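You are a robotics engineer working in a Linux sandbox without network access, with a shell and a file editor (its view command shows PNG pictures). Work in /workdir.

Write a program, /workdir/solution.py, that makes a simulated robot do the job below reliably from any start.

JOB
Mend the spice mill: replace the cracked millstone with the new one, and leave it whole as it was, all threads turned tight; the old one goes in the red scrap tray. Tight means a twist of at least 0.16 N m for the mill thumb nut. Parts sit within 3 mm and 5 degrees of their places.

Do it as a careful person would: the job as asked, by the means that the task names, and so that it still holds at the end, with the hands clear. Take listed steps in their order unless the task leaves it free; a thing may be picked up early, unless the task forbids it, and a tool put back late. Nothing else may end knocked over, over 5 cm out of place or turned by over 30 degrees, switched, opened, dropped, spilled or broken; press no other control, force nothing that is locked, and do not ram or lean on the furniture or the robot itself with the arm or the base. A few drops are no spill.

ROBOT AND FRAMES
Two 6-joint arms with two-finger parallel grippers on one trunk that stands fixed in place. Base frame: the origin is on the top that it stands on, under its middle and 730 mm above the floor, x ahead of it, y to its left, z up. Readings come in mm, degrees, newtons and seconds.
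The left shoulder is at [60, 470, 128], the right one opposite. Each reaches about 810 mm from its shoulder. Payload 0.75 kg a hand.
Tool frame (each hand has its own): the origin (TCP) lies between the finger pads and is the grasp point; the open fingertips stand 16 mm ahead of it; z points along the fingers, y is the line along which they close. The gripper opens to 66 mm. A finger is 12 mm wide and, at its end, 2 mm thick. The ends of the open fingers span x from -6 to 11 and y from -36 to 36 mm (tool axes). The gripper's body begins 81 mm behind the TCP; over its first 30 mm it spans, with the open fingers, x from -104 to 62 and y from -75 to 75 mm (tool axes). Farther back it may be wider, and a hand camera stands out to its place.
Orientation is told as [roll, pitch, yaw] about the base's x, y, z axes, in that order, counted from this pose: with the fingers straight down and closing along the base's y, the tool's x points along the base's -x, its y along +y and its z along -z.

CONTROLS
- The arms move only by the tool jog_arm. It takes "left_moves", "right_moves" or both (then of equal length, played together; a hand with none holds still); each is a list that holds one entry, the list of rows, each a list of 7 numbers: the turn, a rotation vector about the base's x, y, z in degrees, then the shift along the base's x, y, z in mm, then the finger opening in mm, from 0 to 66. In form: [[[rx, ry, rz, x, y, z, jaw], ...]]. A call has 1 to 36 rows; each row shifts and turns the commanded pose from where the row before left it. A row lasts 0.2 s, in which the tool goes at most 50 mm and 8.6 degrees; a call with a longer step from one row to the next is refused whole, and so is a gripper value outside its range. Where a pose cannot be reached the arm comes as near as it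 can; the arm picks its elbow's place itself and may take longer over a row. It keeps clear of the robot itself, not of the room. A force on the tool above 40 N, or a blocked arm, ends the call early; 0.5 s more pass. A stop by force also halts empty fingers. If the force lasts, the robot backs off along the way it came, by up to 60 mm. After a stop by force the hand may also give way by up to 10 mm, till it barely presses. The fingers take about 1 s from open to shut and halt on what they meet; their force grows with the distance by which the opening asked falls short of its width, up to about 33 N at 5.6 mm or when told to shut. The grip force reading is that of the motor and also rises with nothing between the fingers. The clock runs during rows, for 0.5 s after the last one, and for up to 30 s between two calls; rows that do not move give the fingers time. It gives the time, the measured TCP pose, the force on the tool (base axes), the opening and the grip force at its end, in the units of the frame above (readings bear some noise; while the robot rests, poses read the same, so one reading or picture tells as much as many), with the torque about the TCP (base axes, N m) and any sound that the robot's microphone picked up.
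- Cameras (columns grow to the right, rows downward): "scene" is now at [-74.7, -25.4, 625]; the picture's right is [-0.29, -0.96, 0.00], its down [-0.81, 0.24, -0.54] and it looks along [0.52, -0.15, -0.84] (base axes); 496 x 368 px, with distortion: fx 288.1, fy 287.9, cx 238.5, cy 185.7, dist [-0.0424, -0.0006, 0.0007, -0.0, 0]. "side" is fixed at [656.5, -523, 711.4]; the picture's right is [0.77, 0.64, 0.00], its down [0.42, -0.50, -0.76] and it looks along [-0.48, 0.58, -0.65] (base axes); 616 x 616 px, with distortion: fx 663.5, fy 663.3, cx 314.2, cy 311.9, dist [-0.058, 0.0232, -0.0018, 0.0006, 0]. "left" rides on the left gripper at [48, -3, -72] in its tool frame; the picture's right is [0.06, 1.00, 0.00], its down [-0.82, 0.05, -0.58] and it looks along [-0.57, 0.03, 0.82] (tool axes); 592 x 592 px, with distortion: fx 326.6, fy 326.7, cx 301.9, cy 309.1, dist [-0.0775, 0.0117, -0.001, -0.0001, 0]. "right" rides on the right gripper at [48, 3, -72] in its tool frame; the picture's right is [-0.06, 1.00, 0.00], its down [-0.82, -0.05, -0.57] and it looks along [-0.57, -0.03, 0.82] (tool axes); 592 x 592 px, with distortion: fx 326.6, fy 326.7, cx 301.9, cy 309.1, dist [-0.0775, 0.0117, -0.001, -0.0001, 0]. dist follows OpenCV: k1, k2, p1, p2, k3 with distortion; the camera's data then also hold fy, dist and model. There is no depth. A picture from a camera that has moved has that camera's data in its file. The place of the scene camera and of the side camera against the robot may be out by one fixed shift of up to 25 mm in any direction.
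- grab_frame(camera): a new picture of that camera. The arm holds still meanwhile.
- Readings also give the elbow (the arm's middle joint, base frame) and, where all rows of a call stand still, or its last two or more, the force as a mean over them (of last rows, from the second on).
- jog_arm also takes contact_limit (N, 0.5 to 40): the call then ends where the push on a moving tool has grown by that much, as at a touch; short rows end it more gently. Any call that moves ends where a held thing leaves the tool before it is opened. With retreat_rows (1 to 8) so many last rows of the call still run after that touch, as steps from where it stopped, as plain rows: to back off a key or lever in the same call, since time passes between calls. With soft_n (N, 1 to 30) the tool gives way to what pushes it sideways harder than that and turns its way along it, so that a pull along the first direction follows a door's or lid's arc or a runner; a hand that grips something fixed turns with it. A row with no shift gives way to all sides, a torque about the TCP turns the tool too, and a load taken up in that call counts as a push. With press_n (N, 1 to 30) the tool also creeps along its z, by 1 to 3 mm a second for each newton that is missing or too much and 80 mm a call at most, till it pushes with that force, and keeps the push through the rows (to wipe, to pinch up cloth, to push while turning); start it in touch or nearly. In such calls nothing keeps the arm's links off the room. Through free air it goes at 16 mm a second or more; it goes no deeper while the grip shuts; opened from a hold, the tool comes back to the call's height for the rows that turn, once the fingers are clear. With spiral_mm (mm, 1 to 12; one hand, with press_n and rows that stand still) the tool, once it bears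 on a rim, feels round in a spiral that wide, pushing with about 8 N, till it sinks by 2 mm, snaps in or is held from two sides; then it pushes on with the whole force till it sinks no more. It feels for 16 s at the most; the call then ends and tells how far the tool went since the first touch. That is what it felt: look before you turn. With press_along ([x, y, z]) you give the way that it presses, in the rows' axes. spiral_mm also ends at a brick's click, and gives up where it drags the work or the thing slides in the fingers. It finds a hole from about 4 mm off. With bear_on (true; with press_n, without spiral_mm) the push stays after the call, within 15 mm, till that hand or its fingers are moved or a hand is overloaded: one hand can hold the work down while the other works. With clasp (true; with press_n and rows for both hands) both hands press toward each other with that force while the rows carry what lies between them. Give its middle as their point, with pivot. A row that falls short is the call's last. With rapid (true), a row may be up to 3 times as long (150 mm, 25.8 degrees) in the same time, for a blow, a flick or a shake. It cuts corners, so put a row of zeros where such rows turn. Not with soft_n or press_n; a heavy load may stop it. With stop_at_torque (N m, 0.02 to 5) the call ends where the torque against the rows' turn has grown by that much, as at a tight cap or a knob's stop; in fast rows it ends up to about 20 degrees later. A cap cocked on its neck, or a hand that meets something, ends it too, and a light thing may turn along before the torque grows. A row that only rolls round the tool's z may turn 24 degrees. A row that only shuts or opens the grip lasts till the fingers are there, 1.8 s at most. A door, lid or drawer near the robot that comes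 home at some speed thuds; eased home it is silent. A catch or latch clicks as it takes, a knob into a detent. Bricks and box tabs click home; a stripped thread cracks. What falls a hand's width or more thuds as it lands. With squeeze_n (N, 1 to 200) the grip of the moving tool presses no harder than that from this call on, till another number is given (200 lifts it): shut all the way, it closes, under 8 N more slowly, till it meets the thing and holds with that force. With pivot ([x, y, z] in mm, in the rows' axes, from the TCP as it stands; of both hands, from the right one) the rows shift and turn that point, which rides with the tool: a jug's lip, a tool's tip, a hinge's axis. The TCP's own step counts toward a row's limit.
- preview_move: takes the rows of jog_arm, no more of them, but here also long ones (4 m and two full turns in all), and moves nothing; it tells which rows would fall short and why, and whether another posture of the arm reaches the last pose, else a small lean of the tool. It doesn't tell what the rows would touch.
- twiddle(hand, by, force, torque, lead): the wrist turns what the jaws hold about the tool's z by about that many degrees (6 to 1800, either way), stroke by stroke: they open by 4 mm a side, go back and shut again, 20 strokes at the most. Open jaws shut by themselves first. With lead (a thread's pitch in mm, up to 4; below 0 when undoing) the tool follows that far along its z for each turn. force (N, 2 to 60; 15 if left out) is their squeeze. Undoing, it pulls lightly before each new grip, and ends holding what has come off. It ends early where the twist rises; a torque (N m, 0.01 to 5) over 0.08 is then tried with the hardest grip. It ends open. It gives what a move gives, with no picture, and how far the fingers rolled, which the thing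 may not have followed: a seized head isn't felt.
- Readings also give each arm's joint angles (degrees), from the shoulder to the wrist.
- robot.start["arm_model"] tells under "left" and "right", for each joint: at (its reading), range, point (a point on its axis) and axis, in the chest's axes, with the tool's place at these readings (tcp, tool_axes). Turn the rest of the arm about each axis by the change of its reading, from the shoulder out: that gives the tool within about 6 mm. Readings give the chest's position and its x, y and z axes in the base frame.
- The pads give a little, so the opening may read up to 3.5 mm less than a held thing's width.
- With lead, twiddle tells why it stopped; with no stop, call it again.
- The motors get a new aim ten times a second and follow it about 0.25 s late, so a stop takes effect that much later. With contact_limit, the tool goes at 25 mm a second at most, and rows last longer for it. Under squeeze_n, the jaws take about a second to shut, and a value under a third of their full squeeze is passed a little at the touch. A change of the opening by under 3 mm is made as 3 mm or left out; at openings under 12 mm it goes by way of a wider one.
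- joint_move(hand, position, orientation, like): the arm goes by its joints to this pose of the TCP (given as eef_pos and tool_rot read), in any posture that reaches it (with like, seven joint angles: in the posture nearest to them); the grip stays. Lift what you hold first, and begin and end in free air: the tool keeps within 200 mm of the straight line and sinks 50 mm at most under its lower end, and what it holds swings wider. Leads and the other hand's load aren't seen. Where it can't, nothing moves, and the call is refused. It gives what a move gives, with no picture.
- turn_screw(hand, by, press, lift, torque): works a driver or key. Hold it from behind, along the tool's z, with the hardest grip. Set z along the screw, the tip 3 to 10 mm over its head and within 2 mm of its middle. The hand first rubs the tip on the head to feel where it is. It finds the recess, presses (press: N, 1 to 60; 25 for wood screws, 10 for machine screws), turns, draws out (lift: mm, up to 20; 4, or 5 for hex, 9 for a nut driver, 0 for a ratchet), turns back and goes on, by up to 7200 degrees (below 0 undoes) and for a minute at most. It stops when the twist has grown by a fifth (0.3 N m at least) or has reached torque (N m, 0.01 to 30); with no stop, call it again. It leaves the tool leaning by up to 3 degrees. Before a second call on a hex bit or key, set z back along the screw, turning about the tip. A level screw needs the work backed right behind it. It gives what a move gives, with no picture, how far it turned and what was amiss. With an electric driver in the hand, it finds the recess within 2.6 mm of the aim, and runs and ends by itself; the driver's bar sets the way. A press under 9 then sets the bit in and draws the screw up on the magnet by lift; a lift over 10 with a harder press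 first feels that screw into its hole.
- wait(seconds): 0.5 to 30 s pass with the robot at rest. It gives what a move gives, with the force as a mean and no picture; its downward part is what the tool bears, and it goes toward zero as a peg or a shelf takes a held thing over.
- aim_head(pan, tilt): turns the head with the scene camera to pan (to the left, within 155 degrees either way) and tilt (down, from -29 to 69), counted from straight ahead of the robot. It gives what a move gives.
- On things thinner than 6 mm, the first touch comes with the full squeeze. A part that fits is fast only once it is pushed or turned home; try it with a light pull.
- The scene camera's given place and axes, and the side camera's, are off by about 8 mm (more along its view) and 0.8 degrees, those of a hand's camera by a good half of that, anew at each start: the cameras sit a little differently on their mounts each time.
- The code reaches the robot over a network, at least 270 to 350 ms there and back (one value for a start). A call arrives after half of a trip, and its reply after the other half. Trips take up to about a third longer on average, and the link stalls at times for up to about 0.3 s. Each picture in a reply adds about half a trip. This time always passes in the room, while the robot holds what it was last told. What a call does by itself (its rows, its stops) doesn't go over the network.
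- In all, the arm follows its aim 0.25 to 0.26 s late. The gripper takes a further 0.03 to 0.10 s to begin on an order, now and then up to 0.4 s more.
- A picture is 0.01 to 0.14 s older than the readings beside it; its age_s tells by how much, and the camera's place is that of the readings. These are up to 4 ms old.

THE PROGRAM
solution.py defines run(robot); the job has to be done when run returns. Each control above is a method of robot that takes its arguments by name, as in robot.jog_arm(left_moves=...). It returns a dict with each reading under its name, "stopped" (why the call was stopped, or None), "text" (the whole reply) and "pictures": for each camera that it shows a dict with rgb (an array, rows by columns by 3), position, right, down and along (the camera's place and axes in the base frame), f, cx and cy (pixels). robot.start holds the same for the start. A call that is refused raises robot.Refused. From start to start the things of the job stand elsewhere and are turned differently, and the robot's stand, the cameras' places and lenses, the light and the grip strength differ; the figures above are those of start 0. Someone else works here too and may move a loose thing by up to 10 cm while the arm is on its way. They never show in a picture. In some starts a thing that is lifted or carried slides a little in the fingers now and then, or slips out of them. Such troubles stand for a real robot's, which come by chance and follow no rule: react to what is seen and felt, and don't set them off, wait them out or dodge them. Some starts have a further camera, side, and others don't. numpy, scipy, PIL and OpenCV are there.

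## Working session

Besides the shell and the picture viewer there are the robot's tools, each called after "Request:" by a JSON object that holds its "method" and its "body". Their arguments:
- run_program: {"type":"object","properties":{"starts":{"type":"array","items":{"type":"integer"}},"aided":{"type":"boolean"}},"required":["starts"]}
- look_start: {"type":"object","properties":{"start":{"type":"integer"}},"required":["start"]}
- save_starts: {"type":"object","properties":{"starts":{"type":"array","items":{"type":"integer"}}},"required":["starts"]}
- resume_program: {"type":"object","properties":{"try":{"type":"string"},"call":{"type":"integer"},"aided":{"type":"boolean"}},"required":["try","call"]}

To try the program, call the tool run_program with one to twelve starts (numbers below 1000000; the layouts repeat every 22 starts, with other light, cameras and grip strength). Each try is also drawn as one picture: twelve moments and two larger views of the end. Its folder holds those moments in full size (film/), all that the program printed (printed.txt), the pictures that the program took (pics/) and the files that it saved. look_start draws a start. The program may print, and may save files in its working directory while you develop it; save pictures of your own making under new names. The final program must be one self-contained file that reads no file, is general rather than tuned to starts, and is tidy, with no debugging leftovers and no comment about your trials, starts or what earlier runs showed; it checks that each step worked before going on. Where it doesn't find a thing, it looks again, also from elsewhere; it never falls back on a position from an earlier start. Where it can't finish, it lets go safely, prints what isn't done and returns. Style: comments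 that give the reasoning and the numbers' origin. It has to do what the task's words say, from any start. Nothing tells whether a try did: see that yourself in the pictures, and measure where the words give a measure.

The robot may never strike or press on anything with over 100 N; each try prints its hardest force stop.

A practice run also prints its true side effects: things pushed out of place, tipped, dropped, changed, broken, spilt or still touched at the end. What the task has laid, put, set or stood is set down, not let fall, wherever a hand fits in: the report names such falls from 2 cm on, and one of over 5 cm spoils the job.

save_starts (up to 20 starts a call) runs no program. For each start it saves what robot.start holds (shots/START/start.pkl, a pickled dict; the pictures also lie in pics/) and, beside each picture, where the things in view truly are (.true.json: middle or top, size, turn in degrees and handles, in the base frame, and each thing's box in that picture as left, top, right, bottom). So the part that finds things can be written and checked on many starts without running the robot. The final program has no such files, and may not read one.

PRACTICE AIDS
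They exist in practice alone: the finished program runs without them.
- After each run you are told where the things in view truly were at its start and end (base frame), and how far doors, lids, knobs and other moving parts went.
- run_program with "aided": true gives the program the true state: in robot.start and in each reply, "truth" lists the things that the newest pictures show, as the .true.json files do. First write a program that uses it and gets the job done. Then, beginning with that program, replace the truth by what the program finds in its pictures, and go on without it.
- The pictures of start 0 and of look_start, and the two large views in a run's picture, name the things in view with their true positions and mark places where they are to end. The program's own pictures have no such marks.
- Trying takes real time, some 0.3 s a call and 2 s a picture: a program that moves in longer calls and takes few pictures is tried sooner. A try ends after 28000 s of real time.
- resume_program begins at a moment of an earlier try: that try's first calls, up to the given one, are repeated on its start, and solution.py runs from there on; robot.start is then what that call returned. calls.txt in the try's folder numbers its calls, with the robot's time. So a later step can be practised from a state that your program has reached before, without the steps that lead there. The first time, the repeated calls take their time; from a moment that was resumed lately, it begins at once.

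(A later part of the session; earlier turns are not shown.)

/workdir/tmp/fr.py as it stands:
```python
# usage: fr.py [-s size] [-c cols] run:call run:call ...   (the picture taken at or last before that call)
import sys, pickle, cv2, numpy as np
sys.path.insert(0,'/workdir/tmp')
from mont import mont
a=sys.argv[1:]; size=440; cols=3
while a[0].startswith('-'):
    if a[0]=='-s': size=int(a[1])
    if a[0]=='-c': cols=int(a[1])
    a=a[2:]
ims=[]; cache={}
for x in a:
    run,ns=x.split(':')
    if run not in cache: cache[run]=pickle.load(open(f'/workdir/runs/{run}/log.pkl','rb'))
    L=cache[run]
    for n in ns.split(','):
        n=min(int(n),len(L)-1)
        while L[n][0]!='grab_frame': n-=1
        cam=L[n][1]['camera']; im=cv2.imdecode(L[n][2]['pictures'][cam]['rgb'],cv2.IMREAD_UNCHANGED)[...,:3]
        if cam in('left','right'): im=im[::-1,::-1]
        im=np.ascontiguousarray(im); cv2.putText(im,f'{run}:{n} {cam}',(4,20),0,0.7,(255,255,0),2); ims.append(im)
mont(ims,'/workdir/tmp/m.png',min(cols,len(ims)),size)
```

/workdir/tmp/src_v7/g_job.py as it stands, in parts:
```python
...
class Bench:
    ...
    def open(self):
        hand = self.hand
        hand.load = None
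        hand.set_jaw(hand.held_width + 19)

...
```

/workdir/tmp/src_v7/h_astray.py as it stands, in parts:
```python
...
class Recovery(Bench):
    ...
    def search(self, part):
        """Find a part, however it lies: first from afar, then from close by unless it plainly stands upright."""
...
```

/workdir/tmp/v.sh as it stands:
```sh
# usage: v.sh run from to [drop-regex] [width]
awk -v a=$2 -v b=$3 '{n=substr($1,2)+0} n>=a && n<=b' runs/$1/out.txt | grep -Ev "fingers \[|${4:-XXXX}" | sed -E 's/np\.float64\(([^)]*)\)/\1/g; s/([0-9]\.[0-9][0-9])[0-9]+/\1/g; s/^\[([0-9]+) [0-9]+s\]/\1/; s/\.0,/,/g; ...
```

View /workdir/runs/028_start57/film.png

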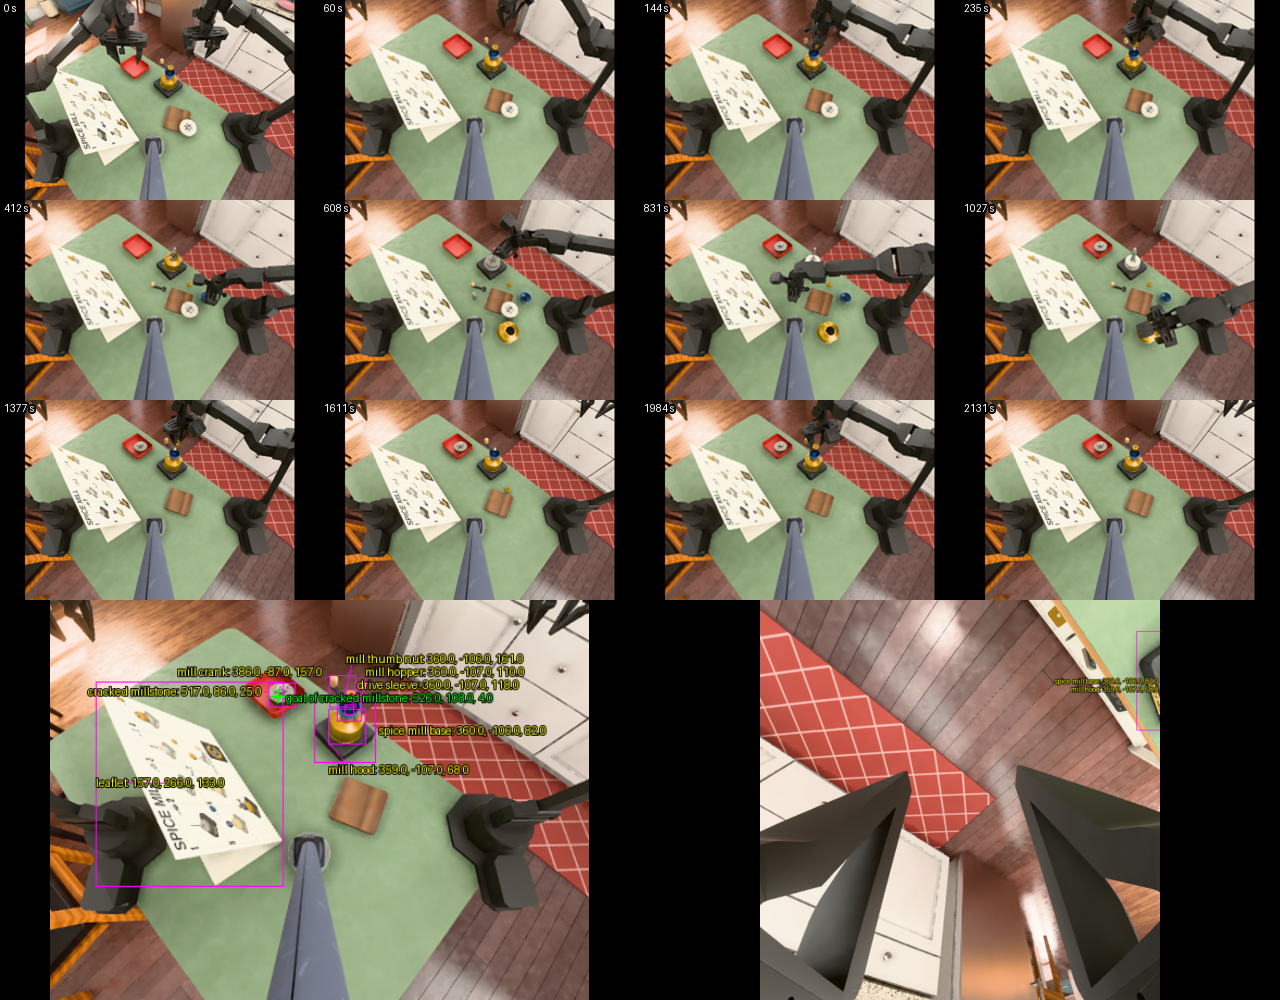

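```bash
cd /workdir; sh tmp/v.sh 028_start57 770 1110 'rise|lower|approach|anyhow' 190 | head -130
```

```text
771 part nut [241.7 -198 -3.4] [.3 -.2 -6.4 4.6 -4.1 .6] .99 71 
771 handy nut 6.18 0 0
771 easiest .11 0
771 PICK UP nut [56.8 5.1 128.2 -1.3 40.6 1.5]
777 part nut [240.6 -199.1 -1.4] [-1 -1 2 -2 1.2 -1] .89 72 
782 close nut [.4 1.6 .4 .2 -.4 -.1] 28.3 33.0
787 load nut [1 1 -.5 -.8 1.2 -.2] .79 71 [1.2 -.2 21.4] [-1.7 -.8] 1
787 PUT ON nut
794 load nut [1.4 1.4 2.2 2.3 -1.4 -.1] .9 73 [3.1 -.3 19.2] [-4.2 .3] 1
794 mill [-.6 -.5 .3 -.3 .4 .1] .8 567 
794 change [4.3 7.7 -2.5 -2.3 1.5 -.1]
800 load nut [.1 .2 .1 -.2 -.7 .3] .92 72 [3.3 -.1 19.1] [-4.6 -.2] 1
800 mill [.4 -.2 .1 0 .1 .1] .78 576 
800 change [2.4 -.8 -.2 .2 .7 0]
809 again 158.0 [-.5 .2 2.6 .7 -.4 -.1] [4 5 5] 9.17
810 again 158.0 [-.5 .3 2.6 .9 -.5 -.1] [4 6 0] 8.83
811 again 158.0 [-.4 .3 2.7 .8 -.6 -.1] [4 7 1] 11.78
812 again 158.0 [-.4 .2 2.7 .8 -.6 -.1] [4 5 -1] 11.78
813 load nut [0 .4 0 .9 -.6 0] .93 72 [3.5 -.2 19.1] [-5.6 .2] 1
813 mill [.3 -.8 0 .1 .3 .1] .74 506 
813 held up at [-.1 .3 160.4] [-2 -.4] to seat [-.2 .2 160.4 1.5 -1.4 0] 
816 load nut [-.1 .1 -.1 .4 -.5 0] .92 72 [3.6 -.2 19.2] [-6.2 -.2] 1
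816 mill [-.1 -.1 .4 .2 .2 0] .78 520 
816 started -.01 [2 4 1] [-.3 1.4 162.9] 4.22 
817 TROUBLE the nut has not taken the thread 
818 load nut [-.1 .2 .3 .1 .6 .1] .9 72 [3.6 -.2 19] [-5.7 .2] 1
823 spot right [265 -195 0] 57.95 1229.4
823 easiest 1.73 
830 load nut [1.1 .9 -1.4 .7 -1.3 .1] .83 71 [2.5 -.6 20.5] [-4.5 1] 1
830 LAY nut .77 .91 [56.1 3.9 124.7 .3 46.4 -3.4]
840 opened [.2 .5 0 .1 -.1 0] 
846 handy nut 3.16 0 0
846 easiest .16 0
848 part nut [242.4 -196.5 -3] [.2 1 -6 4.3 -5.1 .5] 1.0 72 
848 handy nut 6.67 0 0
848 easiest .25 0
848 PICK UP nut [57.6 5.2 128.1 -3 40.4 3.4]
854 part nut [240.7 -197 -1.5] [-1.8 -.5 1.5 -1.2 2.6 .4] .88 73 
859 close nut [.3 .6 .8 .2 .3 .1] 28.3 33.0
864 load nut [.5 0 -.9 -1.1 1 -.4] .76 72 [1.4 -.5 22.2] [-1.5 .1] 1
864 PUT ON nut
865 STOPPED stopped in row 9 (right hand): the held thing left the tool; the commanded pose is now the measured one
865 TROUBLE stopped in row 9 (right hand): the held thing left the tool; the commanded pose is now the measured one 
877 handy nut 179.13 0 0
880 spot right [250 -35 0] 57.94 1254.34
880 easiest 69.21 (80, -35.0)
880 PICK UP nut [67.9 29.6 98.1 -6.9 86.8 -9.6]
887 part nut [201.8 -187.6 10.7] [-1.5 -2.3 -.8 -.1 -2.1 0] .94 82 
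893 TROUBLE the fingers have met something 
905 handy nut 179.51 1 0
908 spot right [250 -35 0] 57.94 1254.34
908 easiest 71.37 (140, -35.0)
908 PICK UP nut [82.2 19.7 116 -31.5 68.2 -39.6]
915 part nut [202.2 -187.1 8.4] [-1.3 -2 -2.4 -.6 -.3 1.4] .94 82 
923 close nut [-1 1.5 2.1 .1 -.2 .4] 28.7 33.0
928 load nut [-.5 .5 2.8 0 -2.1 .2] .92 75 [6.9 -.2 8.2] [-31.1 -.3] 1
928 easiest 66.16 
929 STOPPED stopped in row 6 (right hand): the held thing left the tool; the commanded pose is now the measured one
929 TROUBLE stopped in row 6 (right hand): the held thing left the tool; the commanded pose is now the measured one 
942 handy nut 179.41 0 0
945 spot right [250 -35 0] 57.94 1254.34
945 easiest 69.38 (100, -35.0)
945 PICK UP nut [73 27.8 101.4 -15.2 83.1 -20.8]
952 part nut [204.8 -186.2 9.8] [-1.1 -2.2 -1.8 -1.4 -.9 3.7] .95 82 
958 TROUBLE the fingers have met something 
971 handy nut 179.48 1 0
974 spot right [250 -40 0] 57.94 1247.57
974 easiest 71.31 (160, -35.0)
974 PICK UP nut [84.7 14.6 124.7 -40.7 58.3 -48]
981 part nut [204.4 -185.3 9.1] [-1.4 -1.2 -2.1 -.3 -.4 2.4] .93 82 
990 close nut [-.5 1.8 3.2 .2 -.3 .9] 29.0 33.1
995 load nut [-.4 .3 2.1 -.5 -3.6 .1] .85 80 [5.4 -.3 7] [-30 0] 1
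995 easiest 68.77 
1004 load nut [-1 .4 .1 -2 -3.4 -.4] .72 80 [6.1 -.2 6.1] [-33.3 -.3] 1
1004 LAY nut 98.44 94.24 [87.2 42.2 75.7 -43.7 90.3 129.5]
1013 again -2.0 [.1 .1 2.2 .4 .3 .4] [0 -2 4] -1.45
1015 again -3.5 [.1 .3 3.6 .3 .2 .6] [-2 -4 9] -5.83
1017 opened [.1 0 .1 0 0 0] 
1027 handy nut 89.18 0 0
1030 spot right [255 -210 0] 58.94 1216.92
1030 easiest 48.34 (180, .0)
1030 PICK UP nut [69.6 24.7 95.5 0 59.8 -80.4]
1037 part nut [205.7 -55.3 14.8] [-.7 -.7 .5 .7 1.3 .6] .95 87 
1045 close nut [-.4 .1 -.6 0 -.1 -.1] 28.3 32.9
1050 load nut [-.1 .3 .4 -.3 -.4 -.5] .93 83 [-7.3 -.3 10] [57.3 .4] 1
1050 easiest 46.56 
1051 STOPPED stopped in row 14 (right hand): the held thing left the tool; the commanded pose is now the measured one
1051 SOUND ['heard: thud']
1051 TROUBLE stopped in row 14 (right hand): the held thing left the tool; the commanded pose is now the measured one 
1061 handy nut 2.52 0 0
1061 easiest .06 0
1063 part nut [191.3 -51 -3.3] [.3 1.1 -6.3 5.8 -2.3 -.5] 1.0 72 
1063 handy nut 6.23 0 0
1063 easiest .05 0
1063 PICK UP nut [72.8 22 102.1 -.7 49.7 .6]
1069 part nut [190.2 -53.3 -.6] [-1.1 -2.3 2.7 -3.1 1.2 0] .94 72 
1074 close nut [.4 .3 -1 -.1 0 -.3] 28.7 32.8
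1079 load nut [.2 .1 .1 -1.4 .8 -1] .85 72 [.9 -.2 19.4] [-1.5 -.4] 1
1079 PUT ON nut
1086 load nut [.4 .8 .8 1.5 -.3 -.9] .87 71 [1.6 -.4 18.6] [-2.6 .7] 1
1086 mill [0 -.1 .3 0 0 -.2] .73 570 
1086 change [.5 5.1 -.9 -1.5 .3 0]
1092 load nut [.3 .1 .2 -.4 -1.2 0] .93 72 [1.9 -.1 18.4] [-3.3 -.3] 1
1092 mill [.2 0 0 0 .2 0] .73 591 
1092 change [4.1 -1.6 -.3 .4 1.2 0]
1101 load nut [.2 .4 -.2 1.3 -1.6 .1] .93 72 [2.4 -.2 18.6] [-5.3 -.1] 1
1101 mill [.1 -.6 .2 .2 .2 .1] .75 505 
1101 held up at [-.2 .5 160.1] [-1.6 0] to seat [-.5 .3 160.1 1 -1.3 .1] 
1104 load nut [-.3 -1.5 .7 -1.1 -2.6 -.1] .97 72 [.8 .2 18] [-5.1 -2.8] 1
1104 mill [.2 0 .2 .1 .2 .1] .73 505 
1104 started -.02 [1 1 1] [-.1 .5 158.6] 2.14 
1107 mill [-.3 0 .1 -.1 0 -.1] .62 562 
1107 part nut [357.9 -104 158.9] [-.6 .3 -.6 .4 -1.5 -.4] .96 72 
1107 regrip [-2 -2.2 -9.3 -2.5 3.4 .9] [-.3 .6 158.9] 159.47
1108 centre [.7 1.3 -1 -.7 1.7 .9]
1109 centre [-.7 .3 -1 -.2 .7 .3]
1110 close nut [-1.1 .4 -.9 -.2 .4 .3] 29.4 12.8
```

```bash
cd /workdir; sh tmp/v.sh 028_start48 745 850 'rise|approach' 190 | head -80
```

```text
745 mill [-.2 .1 .1 .3 -.2 .2] .75 722 
745 part crank [151.1 6.4 142] [-.4 -.7 1.7 6.1 -.5 0] .94 158 
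745 SEATED? mill crank True [-.2 .2 .2] 6.8 1.76
748 part nut [205.4 -148 -4] [.8 4.5 -7 7.5 -2.6 .6] .99 73 
748 handy nut 7.93 0 0
748 easiest .11 0
748 PICK UP nut [65.2 8.3 124 1.3 39.9 -1.5]
754 part nut [205 -150.9 -.8] [-.4 -2.9 3.2 -5.8 1.9 0] .93 73 
759 close nut [-.8 .1 -.5 .1 -.1 .1] 28.8 32.6
764 load nut [-.2 -1.1 .5 -2.6 -.4 .2] .85 72 [1.7 -.3 19.5] [-2.3 1.4] 1
764 PUT ON nut
772 load nut [.1 .1 .2 0 -.3 .1] .96 72 [1.8 -.2 19.4] [-2.4 1.1] 1
772 mill [-.1 .1 .1 -.3 -.1 0] .76 670 
772 change [1.1 .3 -.2 0 .3 0]
773 lower 169.17 [.9 .7 -4.4 -.8 -.1 -.1] [0 8 1] 16.51
774 lower 167.0 [1 .6 -3.1 -.7 .1 -.1] [1 7 1] 17.39
775 lower 165.5 [1 .6 -.2 .1 -.1 -.1] [1 6 1] 15.98
776 lower 164.0 [.9 -.3 -.8 0 0 -.1] [1 6 0] 16.64
777 lower 162.5 [.2 -.3 1 .1 .2 .3] [1 5 0] 15.31
778 lower 161.0 [.2 -.4 2.7 .1 .2 .3] [0 4 0] 13.14
779 again 161.0 [-.5 -.2 2.1 .2 .4 .1] [0 4 0] 12.41
780 lower 159.5 [.7 -.4 .7 .2 .3 -.1] [2 5 4] 12.78
781 lower 158.0 [.7 -.2 2.3 .6 .2 -.3] [1 5 4] 10.86
782 lower 156.5 [.5 -.2 3.9 .9 -.1 -.2] [1 6 6] 8.13
783 again 156.5 [.6 -.2 3.9 1 -.2 -.2] [2 5 0] 7.47
784 again 156.5 [.7 -.4 3.9 1 -.2 -.2] [1 2 -1] 10.57
785 again 156.5 [.7 -.4 4 1 -.2 -.2] [2 2 -3] 10.47
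786 again 156.5 [.7 -.4 4.1 1 -.2 -.2] [1 1 -1] 10.36
787 load nut [-.4 -.9 -.1 4.7 -2.9 0] .93 70 [.8 0 19.5] [-8 .8] 1
787 mill [.2 -.1 .8 .1 .3 -.1] .75 626 
787 held up at [-1 -.7 160.4] [-6.5 .4] to seat [.2 -1.2 160.4 5.7 -3.2 -.1] 
790 load nut [-.1 -.3 .3 -2.7 .4 .2] .93 72 [.6 -.2 19.2] [-5.4 1.7] 1
790 mill [.2 .2 -.3 0 .1 -.2] .8 600 
790 started .01 [0 -4 -3] [-4.2 4.2 164.2] 3.92 
791 STOPPED stopped in row 20 (right hand): the held thing left the tool; the commanded pose is now the measured one
791 TROUBLE stopped in row 20 (right hand): the held thing left the tool; the commanded pose is now the measured one 
800 mill [-.9 -.4 -.3 -.2 .4 -1.2] .7 741 
800 part nut [152.4 7.5 159.4] [.3 -.2 6.6 0 .2 -.1] .97 73 
800 part nut [152.3 7.4 159.8] [.2 -.4 -3.2 .6 .5 .4] .96 73 
800 part nut [152.3 7.4 159.7] [0 0 -.1 -.3 -.1 0] .97 73 
800 TAKE OFF nut 0
806 mill [0 -.4 .6 .1 -.1 -.2] .7 689 
806 part nut [152.4 6.7 159.4] [.1 -.6 -.3 1.5 .5 -.1] .9 73 
812 close nut [.2 -.4 .2 .2 .2 -.3] 28.8 32.8
813 break .02 28.8 [2 8 0] 
817 mill [.2 -1.3 -.4 .2 .2 -.6] .74 699 
817 part nut [152.2 6.8 159.4] [.2 -1.1 -1 1.7 .4 -.2] .99 72 
817 regrip [-.6 -.9 -1 .3 0 2.7] [-.9 -.6 159.4] 160.4
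818 centre [-.2 -1.7 2.1 .2 -.1 2]
819 centre [0 -.8 2.7 .1 0 .6]
820 centre [.7 .9 2.9 .5 -.1 .2]
821 centre [.7 1.1 2.8 .6 -.2 .2]
822 close nut [.5 2.1 2.6 .8 -.1 .3] 28.5 12.5
823 stroke .0 [0 -3 3] 
825 pull [-2 -5 -2]
829 load nut [.9 1.1 .6 -1.6 -.3 0] .97 71 [-1.2 .2 23.5] [.3 -.6] 1
829 PUT ON nut
835 load nut [-.2 0 -.2 .3 .8 .1] .96 69 [-1.4 -.1 23.7] [.4 .2] 1
835 mill [.8 -.2 .1 .1 .4 -1.5] .73 692 
835 change [-2.6 1 .2 -.3 -.8 0]
836 lower 168.83 [1.3 -.4 -2.1 -.3 0 .4] [0 1 0] -2.34
837 lower 167.0 [.3 -.6 -1.4 -.4 0 .4] [1 2 1] -2.0
838 lower 165.5 [.5 -.7 0 -.4 -.1 -.1] [0 0 0] -2.7
839 lower 164.0 [.5 0 1.3 -.3 -.2 -.2] [0 0 1] -4.0
840 lower 162.5 [.5 -.1 -.1 -.3 -.2 -.1] [1 2 1] -3.24
841 lower 161.0 [-.2 .4 -.2 -.3 -.1 -.1] [0 2 0] -3.09
842 lower 159.5 [.4 .1 -.2 -.3 -.2 -.1] [1 4 7] -2.99
843 lower 158.0 [.4 .1 1.3 -.3 -.1 -.1] [0 1 7] -4.39
844 lower 156.5 [.4 .2 2.7 .1 -.2 0] [1 4 11] -6.44
845 load nut [-.2 -.8 .2 .8 -1.2 0] 1.0 71 [-2.1 .2 23.5] [-.9 -.4] 1
845 mill [-.1 .3 .3 .1 0 1] .74 619 
845 held up at [-.5 -.5 159.4] [-1.5 .8] to seat [.2 -.7 159.4 1 -1.4 -.1] 
848 load nut [0 .2 .9 1.4 .3 0] .91 70 [-1.9 .1 22.6] [-2.4 -.4] 1
848 mill [0 0 -.3 .1 -.3 1.2] .78 571 
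848 started -.03 [1 3 9] [-.6 -.6 157.9] 1.93 
```

```bash
cd /workdir; cat > tmp/t9.py <<'EOF'
import glob,re
def sq(l): return re.sub(r' +',' ',l.split('s]',1)[1]).replace('[ ','[').replace(' ]',']')
rows=[]
for d in sorted(glob.glob('/workdir/runs/02[1-9]*/out.txt')+glob.glob('/workdir/runs/03*/out.txt')):
    T=open(d).read().split('\n')
    for i in [i for i,l in enumerate(T) if ' started' in l]:
        j=i
        while not re.search(r' (lower|again|wiggle|press) ',T[j]): j-=1
        k=i
        while 'held up' not in T[k]: k-=1
        m=k
        while ' load' not in T[m]: m-=1
        f=re.findall(r'\[[^\]]*\]',sq(T[j]))[1]; fz=int(f.strip('[]').split()[2])
        rows.append((fz,d.split('/')[-2][:3]+'_'+d.split('/')[-2][9:],sq(T[j]).split()[0],f,'grip',*re.findall(r'\[[^\]]*\]',sq(T[m]))[1:3],'|',sq(T[i])[8:60]))
for r in sorted(rows): print(*r)
EOF
python3 tmp/t9.py
```

```text
-4 021_11 again [1 -7 -4] grip [1.2 0.6 16.6] [-3.4 -3.5] |  -0.01 [1 1 0] 163.16 T[180,-3,171,-45,2]
-4 027_42 again [3 -5 -4] grip [0.7 0.5 19.3] [-9. -2.3] |  -0.0 [0 1 -1] 162.75 
-3 028_56 again [2 0 -3] grip [1.9 -0.4 20.] [-3.4 1.7] |  -0.05 [3 3 0] [1.2 -1.7 159.4] 1.67 
-1 028_48 again [1 1 -1] grip [0.8 -0. 19.5] [-8. 0.8] |  0.01 [0 -4 -3] [-4.2 4.2 164.2] 3.92 
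-1 028_57 again [4 5 -1] grip [3.5 -0.2 19.1] [-5.6 0.2] |  -0.01 [2 4 1] [-0.3 1.4 162.9] 4.22 
8 021_2 lower [1 1 8] grip [-0.4 -0.2 18.9] [-2. 1.] |  -0.02 [0 5 -1] 157.64 T[151,31,167,-48,0]
9 025_15 lower [2 3 9] grip [2.5 -0.4 19.] [-5. 1.2] |  -0.04 [2 2 2] 157.64 T[184,-27,167,-91,0]
9 027_34 lower [2 2 9] grip [3.1 -0.5 19.] [-7.3 2.3] |  -0.05 [3 2 7] 157.39 
9 027_35 lower [3 3 9] grip [0.3 -0. 20.] [-6.5 -0.1] |  0.0 [2 2 4] 160.95 
9 027_36 lower [0 -4 9] grip [0.4 -0.2 20.9] [-4. -0.2] |  -0.06 [1 -3 3] 157.96 
9 027_37 lower [0 1 9] grip [1.7 -0.3 19.1] [-3.8 0.7] |  -0.04 [1 1 4] 159.04 
9 027_44 lower [0 1 9] grip [0.2 0.3 19.2] [-2.4 -0.9] |  -0.0 [1 0 4] 158.71 
9 028_52 again [1 -9 9] grip [1. 0.2 19.6] [-6.2 -0.8] |  -0.03 [1 -8 -3] [-0.4 -0.1 158.3] 2.23 
10 021_0 lower [-1 0 10] grip [0.2 0.3 18.4] [-1.1 -0.7] |  -0.01 [0 0 2] 159.01 T[176,-84,167,-45,0]
10 021_14 lower [0 -1 10] grip [1.7 0. 19.7] [-8.5 -0.2] |  -0.02 [-1 0 5] 159.97 T[133,26,168,102,0]
10 021_7 lower [2 1 10] grip [0.7 -0. 19.5] [-3.6 0.5] |  -0.04 [1 -2 -1] 157.8 T[190,-61,167,-45,0]
10 025_16 lower [0 -1 10] grip [1.6 -0.1 18.6] [-3.9 -0.4] |  -0.06 [0 1 4] 158.07 T[146,-33,167,-71,0]
10 025_17 lower [-1 3 10] grip [3.3 0.1 18.9] [-3.9 -0.1] |  -0.08 [1 4 7] 158.36 T[165,-8,167,80,0]
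10 027_38 lower [0 0 10] grip [1. -0.1 20.3] [-5. 0.7] |  -0.06 [2 0 5] 157.65 
10 027_41 again [2 -6 10] grip [-1.8 0.1 19.4] [-1.3 -0.4] |  -0.05 [0 -3 3] 158.15 
10 027_45 lower [1 1 10] grip [0.8 0.2 20.7] [-1.5 -0.2] |  -0.03 [-1 2 2] 158.21 
10 028_46 lower [1 2 10] grip [2.9 -0. 18.4] [-2.7 -0.2] |  -0.06 [0 2 5] [-0.2 -0. 158.7] 1.13 
10 028_57 lower [2 2 10] grip [2.4 -0.2 18.6] [-5.3 -0.1] |  -0.02 [1 1 1] [-0.1 0.5 158.6] 2.14 
11 021_1 lower [0 1 11] grip [1.6 0.1 18.8] [-4.3 -0.7] |  -0.04 [0 0 4] 158.19 T[148,66,167,104,0]
11 021_12 lower [0 1 11] grip [2.8 -0. 19.7] [-5.3 -0.3] |  -0.07 [3 6 6] 158.46 T[237,-46,167,-84,0]
11 025_8 lower [0 -3 11] grip [1.5 -0.1 20.2] [-3.8 -0.3] |  -0.07 [-1 -3 5] 157.74 T[131,-19,167,111,0]
11 027_40 lower [1 1 11] grip [1.3 0.1 20.8] [-6.5 -0.8] |  -0.03 [0 2 5] 157.29 
11 028_47 lower [0 -1 11] grip [2.2 -0.1 18.6] [-3.3 1.1] |  -0.05 [0 -3 5] [-0.3 -0.6 158.8] 1.17 
11 028_48 lower [1 4 11] grip [-2.1 0.2 23.5] [-0.9 -0.4] |  -0.03 [1 3 9] [-0.6 -0.6 157.9] 1.93 
11 028_49 lower [1 0 11] grip [1.9 -0.2 18.9] [-3.9 1.1] |  -0.05 [0 -4 0] [0.4 0.3 158.5] 1.6 
11 028_50 lower [2 3 11] grip [-1.3 -0. 19.1] [-3.1 0.9] |  -0.03 [1 1 7] [-1.9 -1. 158.8] 1.36 
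11 028_51 again [0 0 11] grip [1. 0.2 18.9] [-2.2 -1.9] |  -0.04 [0 -1 7] [0.4 0.4 158.7] 0.96 
11 028_53 lower [-1 -2 11] grip [2.6 -0.3 19.4] [-5. 1.] |  -0.03 [0 0 3] [-0.2 -0.4 158.7] 1.48 
11 028_54 lower [0 1 11] grip [1.1 -0. 19.4] [-1.1 -0.1] |  -0.01 [1 1 6] [0.5 -0.1 158.9] 1.54 
12 021_9 lower [0 3 12] grip [-1.3 0.4 18.8] [-1.3 -2.4] |  -0.02 [1 2 7] 158.01 T[153,-41,167,138,0]
12 025_18 lower [-1 -4 12] grip [-0.6 0. 18.9] [-2.9 -0.1] |  -0.02 [0 -6 4] 157.4 T[170,-82,167,-71,0]
12 027_43 again [1 -4 12] grip [-1.5 0.2 19.3] [-2.4 -1.] |  -0.03 [0 -1 4] 157.2 
12 028_55 again [1 -1 12] grip [2.1 0.2 19.3] [-4.2 -0.8] |  -0.04 [0 -2 6] [1.7 -1.2 159.2] 2.08 
16 025_3 lower [-1 5 16] grip [0.1 0.4 18.9] [-3.5 -1.2] |  -0.08 [-3 5 8] 157.21 T[170,-5,167,-103,0]
17 021_3 lower [-1 4 17] grip [-3.1 0.4 16.1] [-5.7 -1.7] |  -0.02 [0 4 10] 151.77 T[170,-6,167,-72,0]
```

```bash
cd /workdir; sh tmp/v.sh 028_start52 695 880 'rise|approach|anyhow|centre' 170 | head -120
```

```text
695 close mill crank [3.2 3.1 -1.1 -.1 0 .4] 26.0 33.1
700 load crank [.4 -.4 .8 -.2 -.1 -3.3] .83 172 [.7 .1 17.7] [.1 0] 1
700 PUT ON mill crank
707 load crank [.3 .3 0 3.5 -1.3 -1.6] .83 173 [1 .4 17.7] [-3.3 -1.5] 1
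707 mill [-.3 -1.3 -.4 .3 -.3 .5] .7 615 
707 part sleeve [139.4 -11.4 87.5] [.2 2.5 2.6 1.3 .4 2.1] .71 124 
707 change [4.2 12.5 -.4 -3.5 1.2 4.6]
713 load crank [.1 -.1 -.2 .1 .1 -.1] .74 172 [.9 .3 17.9] [-3.5 -1.4] 1
713 mill [0 .2 0 0 -.1 .1] .75 631 
713 part sleeve [139.2 -11.6 86.4] [-.7 1.8 1.4 .9 .6 2.8] .67 140 
713 change [-.9 1.2 .2 -.1 -.1 2.4]
714 lower 160.76 [-.2 -.3 -.6 -.1 -.1 0] [2 -6 1] 18.21
715 lower 155.0 [-.3 .7 -1.5 0 -.1 .1] [2 -7 1] 19.43
716 lower 153.5 [-.3 .7 .1 -.1 -.1 .1] [1 -3 -1] 18.61
717 lower 152.0 [-.2 .3 1.8 -.2 -.1 .1] [1 -4 0] 16.88
718 lower 150.5 [-.2 .2 .5 -.3 -.1 .1] [1 -6 0] 17.3
719 lower 149.0 [-.3 -.5 1.5 -.5 -.2 0] [1 -5 -1] 16.07
720 lower 147.5 [-.2 -.3 2.1 -.6 -.2 0] [0 -6 3] 14.72
721 lower 146.0 [-.1 -.5 3.6 -1 -.3 .1] [1 -4 5] 12.18
722 again 146.0 [0 .1 3.2 -1.1 -.5 0] [2 -5 2] 11.52
723 again 146.0 [.4 1 3.4 -.9 -.5 0] [0 -1 0] 14.67
724 again 146.0 [0 1.2 3.6 -.9 -.4 0] [1 0 -1] 14.49
725 again 146.0 [0 1.3 3.7 -.9 -.4 0] [0 -1 -1] 14.4
726 load crank [0 -.1 0 0 1.1 -.3] .75 173 [.8 .2 17.9] [-3.6 -.4] 1
726 mill [-.1 .2 .2 .1 -.1 .2] .69 552 
726 held up at [2.5 -.1 149.9] [.8 -.8] to seat [-.4 1.6 149.9 -.8 .9 -.3] 
727 wiggle 1.5 [-.6 .4 6.2 -1.1 -.3 -.3] [0 -1 -1] 2.37
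728 wiggle 3 [.7 -.3 8 -1.2 -.3 -.4] [0 -2 0] 4.16
729 wiggle 4.5 [1.2 -.4 5.9 -1 -.3 -.3] [1 -2 0] 2.06
730 wiggle 6 [.5 -1.7 2.6 -1 -.4 -.4] [2 -8 2] -1.23
731 lower 147.12 [-.2 2.5 2.2 -.3 .5 .2] [-1 4 0] 8.71
732 lower 145.62 [-.5 1.6 3.7 0 -.1 .3] [-1 5 3] 6.24
733 again 145.62 [-.3 .9 3.8 0 -.1 .3] [0 6 4] 4.35
734 again 145.62 [-.1 .1 3.9 .1 -.2 0] [-2 6 7] 2.42
735 again 145.62 [-.1 -.3 -5.3 .7 0 -.1] [0 -1 2] 6.42
736 lower 144.12 [-.2 .1 -5.7 .9 0 -.1] [0 2 0] 8.32
737 lower 142.62 [0 0 -4.4 .9 0 -.1] [-1 2 -1] 8.53
738 lower 141.12 [0 -.1 -2.9 .9 0 -.1] [0 1 2] 8.53
739 lower 139.62 [.3 -.3 -1.3 .8 -.2 .3] [0 2 2] 8.45
740 lower 138.12 [-.1 -.3 .2 .7 -.2 .3] [-1 1 3] 7.6
741 lower 136.62 [.1 -.1 1.7 .6 -.2 .1] [0 3 8] 6.0
742 lower 135.12 [0 -.1 3.1 .5 -.2 0] [-1 4 12] 3.76
743 load crank [0 .1 .1 .3 .2 -.4] .72 172 [.9 .1 17.8] [-4 -.2] 2
743 mill [-.1 0 -.1 0 .1 -.4] .65 545 
743 held up at [-1.5 -.7 138.4] [-.9 -.2] to seat [.1 -2.4 138.4 .9 .2 -1.2] 
746 opened [-.1 0 -.1 0 .1 0] 
753 mill [0 .3 .5 0 .2 -.2] .61 813 
753 part crank [139.3 -11.6 137.9] [.1 1.9 -2.4 .2 -1.9 .8] .59 169 
753 SEATED? mill crank True [3.5 .4 0] 2.49 2.78
753 TROUBLE the mill crank does not sit in its place 
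759 SEATED? mill crank True [3.5 .4 0] 2.49 2.78
759 TAKE OFF mill crank 0
765 mill [.1 -.9 -.9 .3 -.1 .4] .65 769 
765 part crank [139.5 -14.3 140.6] [.7 -3.8 .3 3.6 1.4 -.9] .78 171 
770 close mill crank [.1 -.7 1 -.1 -.1 -.2] 26.0 33.4
777 load crank [.1 -.8 -.4 -1.9 .1 -.2] .78 174 [1.9 .1 20.8] [-3.2 -.1] 1
777 PUT ON mill crank
783 load crank [.2 .1 .1 .5 -.1 -.1] .82 175 [2 .2 20.8] [-3.7 -.3] 1
783 mill [.5 .3 .3 -.1 .2 0] .63 629 
783 part sleeve [139.3 -11.1 87.3] [-.6 1.5 2.2 1.4 .5 -2.6] .65 126 
783 change [1.2 2 -.2 -.5 .1 -3.3]
784 lower 161.07 [.7 .5 -.4 -.3 -.5 .2] [1 -5 0] 19.85
785 lower 155.0 [1.1 .4 2.6 -.3 -.3 .2] [1 -6 1] 17.05
786 again 155.0 [1.2 .3 1.4 -.4 -.3 .2] [0 -4 0] 16.98
787 lower 153.5 [0 -.5 1 -.6 -.1 -.1] [0 -4 0] 16.71
788 lower 152.0 [-.3 -.5 -.1 -.6 0 -.1] [1 -4 2] 17.22
789 lower 150.5 [-.4 1.9 .8 -.1 .2 -.1] [-1 -2 -3] 16.9
790 lower 149.0 [-.4 1.9 2.5 -.1 .2 -.1] [0 -2 -3] 16.7
791 again 149.0 [-.4 2 2.6 -.1 .2 -.1] [0 -2 -3] 16.59
792 again 149.0 [-.5 2 2.7 -.1 .2 -.1] [1 -3 -1] 16.49
793 again 149.0 [-.5 2 2.8 -.1 .2 -.1] [1 -3 -2] 16.38
794 again 149.0 [-.4 2.1 2.9 -.1 .2 .3] [1 -3 -2] 16.28
795 load crank [.1 0 .1 0 .8 -.3] .77 175 [2 .1 20.7] [-3.7 .5] 1
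795 mill [.4 .2 .5 -.2 .2 0] .63 555 
795 held up at [3.1 .6 151.7] [0 -1.1] to seat [-.8 2.5 151.7 0 1.1 0] 
796 wiggle 1.5 [-.6 2.2 2.8 -.1 .2 -.2] [0 -6 0] .18
797 wiggle 3 [-.9 2.3 6.8 -.4 .1 -.3] [0 -3 0] 4.19
798 wiggle 4.5 [-.1 2.4 4.9 -.3 .2 -.1] [1 -6 2] 2.27
799 wiggle 6 [.8 2.6 3.5 -.1 .2 -.1] [1 -4 2] .88
810 load crank [.2 -.2 -.4 .2 -.3 .3] .78 175 [1.8 .1 21.1] [-3.9 .2] 1
810 mill [.1 .7 -.1 -.2 .1 .1] .66 632 
810 part sleeve [139.6 -10.3 87] [-.4 2.1 2 1.6 .3 1.3] .72 123 
810 change [1.1 1.6 .4 -.2 .3 1.2]
811 lower 160.58 [-.4 .2 -3.3 .5 -.2 .2] [1 -6 0] 20.31
812 lower 155.0 [-.8 -.6 -2.5 .3 0 .1] [2 -6 0] 21.14
813 lower 153.5 [-.6 -.7 -.8 .2 0 .1] [1 -6 1] 20.68
814 lower 152.0 [.7 .1 0 .3 0 .1] [2 -6 0] 20.28
815 lower 150.5 [-.1 -.2 -1 0 .2 .2] [1 -6 0] 21.2
816 lower 149.0 [-.1 -.1 1 -.2 .1 .2] [0 -6 0] 19.77
817 lower 147.5 [0 -.6 2 -.4 .1 .1] [1 -6 1] 18.28
818 lower 146.0 [.3 -1.1 3.2 -.7 0 .1] [1 -5 3] 16.09
819 again 146.0 [0 -.5 3.3 -1 0 .1] [0 -6 4] 14.4
820 again 146.0 [-.2 .1 3.3 -.9 .1 -.3] [2 -7 5] 13.41
821 again 146.0 [-.1 .8 3.4 -.9 .1 -.3] [0 -5 5] 12.8
822 again 146.0 [-.4 1.7 3.9 -.7 .2 -.3] [-1 0 -3] 15.55
823 load crank [.1 .2 .4 .4 .3 -.2] .77 175 [2 0 20.7] [-4.4 .5] 1
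823 mill [.1 .9 .3 -.3 .2 -.1] .59 557 
823 held up at [3 .5 149.9] [.1 -.5] to seat [-.7 2.3 149.9 -.1 .5 -.3] 
824 wiggle 1.5 [.4 1.6 5.2 -.7 0 -.4] [0 1 -1] 1.71
825 wiggle 3 [-.1 1.5 5.7 -.7 -.1 -.6] [0 -3 1] 2.22
826 wiggle 4.5 [.4 1.1 3.8 -.5 0 -.5] [0 -3 0] .31
827 wiggle 6 [.9 .5 3.9 -.6 0 -.2] [0 -5 3] .4
838 load crank [.2 .3 -.4 3.9 -.3 .7] .76 173 [2.3 .1 21.1] [-8.3 .1] 1
838 mill [.2 .4 -.2 -.2 .1 .1] .66 638 
838 part sleeve [139.6 -9.6 88.7] [-.5 2.4 3.7 2.8 .5 -.2] .71 126 
838 change [1.6 14.2 -1.1 -3.9 .3 -.9]
844 load crank [.1 0 0 0 .3 -.1] .77 173 [2.3 .1 21.1] [-8.3 .4] 1
844 mill [0 .4 -.5 -.3 0 .1] .67 603 
844 part sleeve [139.8 -10.3 86.6] [.1 -.7 -2.2 -1.1 -.3 -.8] .79 141 
844 change [-.7 .2 0 0 -.3 -1.2]
845 lower 160.96 [-.6 -.1 -2.1 .4 .1 .4] [0 -2 1] 10.66
846 lower 155.0 [-.2 -.1 1.3 .4 0 .2] [1 -1 1] 8.25
847 lower 153.5 [-.6 .3 -1.1 .5 0 .1] [0 -2 1] 9.98
848 lower 152.0 [-.5 0 -.3 .4 -.1 0] [0 -1 1] 9.79
849 lower 150.5 [-.4 -.2 .5 .3 -.1 0] [1 -2 0] 9.05
850 lower 149.0 [-.1 -.9 .7 .2 -.2 0] [0 -1 4] 8.66
851 lower 147.5 [.1 -1.4 2.3 0 -.3 -.1] [0 -2 7] 6.71
852 lower 146.0 [.1 -1.5 3.7 -.4 -.3 0] [1 -1 10] 4.17
853 load crank [.1 .5 .5 .4 -.1 0] .75 173 [2.6 .1 20.6] [-8.7 .3] 1
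853 mill [.1 .6 .7 -.4 .2 -.7] .59 551 
```

```bash
cd /workdir; sh tmp/v.sh 028_start53 675 830 'rise|lower|anyhow|centre' 170 | head -70; echo; sh tmp/v.sh 028_start54 675 745 'lower|anyhow|centre' 170 | head -50
```

```text
676 mill [.3 .2 0 .3 0 0] .8 735 
676 SEATED? mill crank False [-.3 -.3 .1] 5.22 .81
679 part crank [188 -303 -.8] [-.4 -1.1 -3.8 -.4 -1.2 .2] .92 174 
679 handy mill crank 1.3 0 0
679 easiest 2.29 10
679 PICK UP mill crank [53.8 -10.8 146.7 -1.8 43.7 5.4]
684 approach [-.1 -.7 -.5 .1 0 .1]
685 part crank [188 -303 -.8] [0 0 0 0 0 0] .0 174 
685 TROUBLE the mill crank has moved 
691 SEATED? mill crank False [-.3 -.3 .1] 5.22 .81
693 part crank [160.7 -321.8 .6] [-27.3 -18.9 -2.4 -.8 .5 -69.7] .3 173 
693 part crank [159.8 -385.1 -.1] [-28.2 -82.1 -3.1 0 -.4 -12.2] .88 172 
693 handy mill crank .41 1 0
693 easiest 28.91 15
693 PICK UP mill crank [41 -28.4 160.5 -.4 47.7 -1.2]
699 approach [-2.8 -1.2 5.5 -.2 .2 .2]
700 part crank [157.9 -384.3 -1.2] [-1.9 .8 -1.1 -1 -1.3 -.6] .88 176 
701 TROUBLE the arm does not reach there 
708 SEATED? mill crank False [-.3 -.3 .1] 5.22 .81
711 part crank [157.9 -385.1 -1.1] [0 -.8 -4.1 -1 -1.5 .1] .92 174 
711 handy mill crank 1.8 2 0
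711 easiest inf None
711 TROUBLE the mill crank lies awkwardly 
720 strays [array([186.3, -367.1, 0]), array([176.3, -202.1, 0])]
725 spot right [210 -265 0] 65.98 1280.71
725 easiest .22 (40, .0)
725 PICK UP mill crank [36.3 -16.7 147.9 0 48.8 -3.8]
730 approach [-.5 -.8 -.4 0 -.1 -.1]
731 part crank [158 -386 -.1] [.2 -.1 .1 .5 .4 .2] .89 153 
744 close mill crank [-.2 .1 -.9 0 .2 .5] 18.7 32.8
749 load crank [-.2 .5 .1 .2 .2 -.4] .9 123 [66.1 15.4 34.2] [-.4 .3] 1
749 easiest 1.27 
756 approach [.1 .3 -.5 .1 -.2 -.5]
757 load crank [.1 0 -.1 .1 -.1 .1] .92 124 [66 15.4 34.4] [-.3 .3] 1
757 LAY mill crank .51 .43 [53.8 -5.2 132.1 -3 50.5 -8]
767 opened [-1 -1 -1.1 -.4 .3 0] 
774 handy mill crank .89 0 0
774 easiest 2.12 10
774 SEATED? mill crank False [-.3 -.3 .1] 5.22 .81
776 part crank [173.4 -299.9 -1.1] [-.1 .6 -4.1 .1 -1.1 0] .92 174 
776 handy mill crank 1.1 0 0
776 easiest 2.13 10
776 PICK UP mill crank [57.3 -12 148 -1.3 43.5 2]
781 approach [.6 0 -1.1 -.2 -.2 -.2]
782 part crank [173.7 -299.2 -1.5] [.3 .7 -.4 -.5 -.8 -.3] .84 173 
787 close mill crank [-.2 0 .4 0 -.1 -.3] 25.9 33.1
792 load crank [-.3 -.4 .7 .2 .8 .4] .9 171 [2.5 0 19.2] [-.4 -.9] 1
792 PUT ON mill crank
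798 approach [-.1 .3 0 -.2 .1 -.1]
799 load crank [-.3 .5 .2 4.4 1.4 -3.7] .9 172 [3 0 19.1] [-5 -1.1] 1
799 mill [-.6 .1 .4 -.1 .1 -.1] .82 619 
799 part sleeve [139 -36 86.3] [-.2 1.2 1.3 .7 0 -.4] .79 130 
799 change [-5.9 16.8 -.8 -4.4 -1.4 3.2]
804 approach [.6 0 .8 -.1 0 0]
805 load crank [-.2 0 0 .4 .2 -.2] .89 173 [3.1 0 19.1] [-5.5 -1.1] 1
805 mill [0 .1 .2 0 .1 -.1] .83 652 
805 part sleeve [139.1 -35.3 85.7] [-.2 1 .7 .9 .3 .9] .82 141 
805 change [-.6 1.5 -.1 -.4 -.2 .9]
821 load crank [-.2 -.3 -.2 -.8 .3 -1.1] .83 173 [2.9 -.2 19.3] [-4.8 -.4] 1
821 mill [.1 .2 .5 -.1 .1 -.1] .78 577 
821 held up at [.4 -.3 138.6] [-.1 .6] to seat [.5 -.3 138.6 -.6 -.2 -.9] 
824 opened [-.1 -.2 -1.6 -.3 .1 .1] 

677 mill [-1.4 -3.4 -.4 1.7 -.8 0] .74 724 
677 part hopper [158.5 -26.1 92.5] [-.4 -1 .5 .5 .1 -.5] .95 201 
677 SEATED? mill hopper True [-1 .3 0] .07 .09
677 SEATED? mill crank False [-.2 .2 .1] 5.41 .88
680 part crank [249.4 -297.9 -.5] [-3.7 -1.9 -3.5 -.8 -.3 -.5] .9 174 
680 handy mill crank .84 0 0
680 easiest 3.75 15
680 PICK UP mill crank [42.8 -2.5 137.3 -1 45.5 17.7]
685 approach [-.8 0 -.1 0 -.1 .3]
686 part crank [250.9 -297.6 -1.2] [1.6 .3 -.6 .4 -.1 0] .93 175 
691 close mill crank [-1.1 .8 -1.1 -.1 0 .1] 25.1 32.1
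692 rise 3.0 [-1.4 -1.7 -.8 -.2 .2 .2] [2 2 -3]
693 rise 6.0 [-.5 -.8 .3 .1 -.1 -.2] [1 0 -3]
694 rise 10.0 [-.2 -.4 .1 .1 -.1 -.2] [0 0 -4]
695 rise 15 [.1 .4 .5 .1 .1 .3] [0 0 -2]
696 load crank [2.8 1.1 .4 -1.4 .7 -7.7] .5 123 [-1.7 -.3 18] [-1.4 .8] 10
696 TROUBLE the mill crank is not in the hand 
697 load crank [2.8 1.3 .1 -.8 1.9 -5.9] .47 133 [-1.7 -.1 18.3] [-2.1 -.2] 10
699 rise 3.0 [0 -.3 -1.9 .2 -.1 0] [1 1 -2]
700 rise 6.0 [-1.6 -1.7 -1.8 -.1 .2 -.1] [-1 0 -2]
701 rise 10.0 [-.8 -.5 -1 0 .1 0] [1 0 -3]
702 rise 15.0 [-.1 -.9 -.7 -.1 -.1 -.4] [-1 0 -2]
703 rise 20 [-.5 -.3 -.3 -.2 .1 .1] [0 0 -1]
705 handy mill crank .94 0 0
705 easiest 4.71 15
705 SEATED? mill crank False [-.2 .2 .1] 5.41 .88
707 part crank [246.4 -299.1 -.8] [.3 .2 -3.8 -.2 .1 .2] .88 177 
707 handy mill crank .23 0 0
707 easiest 4.66 15
707 PICK UP mill crank [42.3 -3.1 138.1 -.1 45.2 41.4]
713 approach [-.2 .1 -.4 0 -.3 0]
714 part crank [248.1 -298.7 -1.1] [1.7 .4 -.3 -.3 -.3 -.2] .91 175 
719 close mill crank [-.5 .3 -1.3 -.2 .1 .2] 25.1 33.1
720 rise 3.0 [-.6 -.4 .4 .3 -.3 -.2] [2 1 -2]
721 rise 6.0 [-1.3 -1.1 -.7 0 0 0] [0 0 -3]
722 rise 10.0 [-.4 -.1 -.4 0 0 .1] [0 0 -4]
723 rise 15 [-.1 .1 .1 .1 .1 .1] [0 0 -3]
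724 load crank [2.6 -.2 -.2 -1.4 3.1 -16] .9 93 [-1.2 -.2 18.4] [-3.2 .8] 2
724 PUT ON mill crank
730 approach [.6 -.3 1 -.3 -.2 -.1]
731 load crank [0 .1 -.4 2 .3 .2] .85 93 [-1.1 -.1 18.8] [-5 0] 1
731 mill [.2 1.2 .2 .1 -.1 -.1] .76 598 
731 part sleeve [159.8 -24 84.9] [.3 1.2 -.1 -.5 .6 -.5] .89 143 
731 change [.2 9.6 -.1 -2 -.3 -1.4]
736 approach [-.2 0 0 -.3 0 .1]
737 load crank [-.1 0 .2 .2 .2 0] .86 93 [-1 -.1 18.7] [-5.3 0] 1
737 mill [.1 .2 0 .1 -.1 0] .82 581 
737 part sleeve [159.8 -24.2 85.2] [-.1 -.7 .2 -.7 .2 .9] .92 134 
737 change [-.5 .8 -.3 -.2 -.2 0]
```

```bash
cd /workdir; python3 tmp/fr.py -s 420 -c 3 028_start54:696,724 028_start52:713,753,765,844; cat > tmp/t10.py <<'EOF'
import glob,re,numpy as np
def sq(l): return re.sub(r' +',' ',l.split('s]',1)[1]).replace('[ ','[').replace(' ]',']')
def arrs(l): return [np.array(a.strip('[]').split(),float) for a in re.findall(r'\[[-0-9. ]*\]',sq(l))]
for name in ('mill crank','mill hopper'):
  print(name); R=[]
  for d in sorted(glob.glob('/workdir/runs/02[1-9]*/out.txt')):
    T=open(d).read().split('\n')
    for i in [i for i,l in enumerate(T) if 'PUT ON '+name in l]:
        seg=[]
        for l in T[i+1:]:
            if 'SEATED' in l or 'TROUBLE' in l or not l.startswith('['): break
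            seg.append(l)
        hu=[l for l in seg if 'held up' in l]
        if not hu: continue
        sup=[sq(l).split(']')[-1].split()[0] for l in seg if ' part ' in l and name not in l]
        first,last=arrs(hu[0]),arrs(hu[-1])
        print(d.split('/')[-2][:3]+'_'+d.split('/')[-2][9:],'first',first[0],'last',last[0],'aim miss %.1f'%np.hypot(*last[2][:2]),'axis miss %.1f'%np.hypot(*last[0][:2]),'wiggles',sum('wiggle' in l for l in seg),sup[-1:])
        R.append((np.hypot(*last[2][:2]),np.hypot(*last[0][:2])))
  print('rms aim/axis',np.sqrt((np.array(R)**2).mean(0)))
EOF
python3 tmp/t10.py | head -60
```

```text
mill crankTraceback (most recent call last):
  File "/workdir/tmp/t10.py", line 15, in <module>
    sup=[sq(l).split(']')[-1].split()[0] for l in seg if ' part ' in l and name not in l]
         ~~~~~~~~~~~~~~~~~~~~~~~~~~~~^^^
IndexError: list index out of range
```

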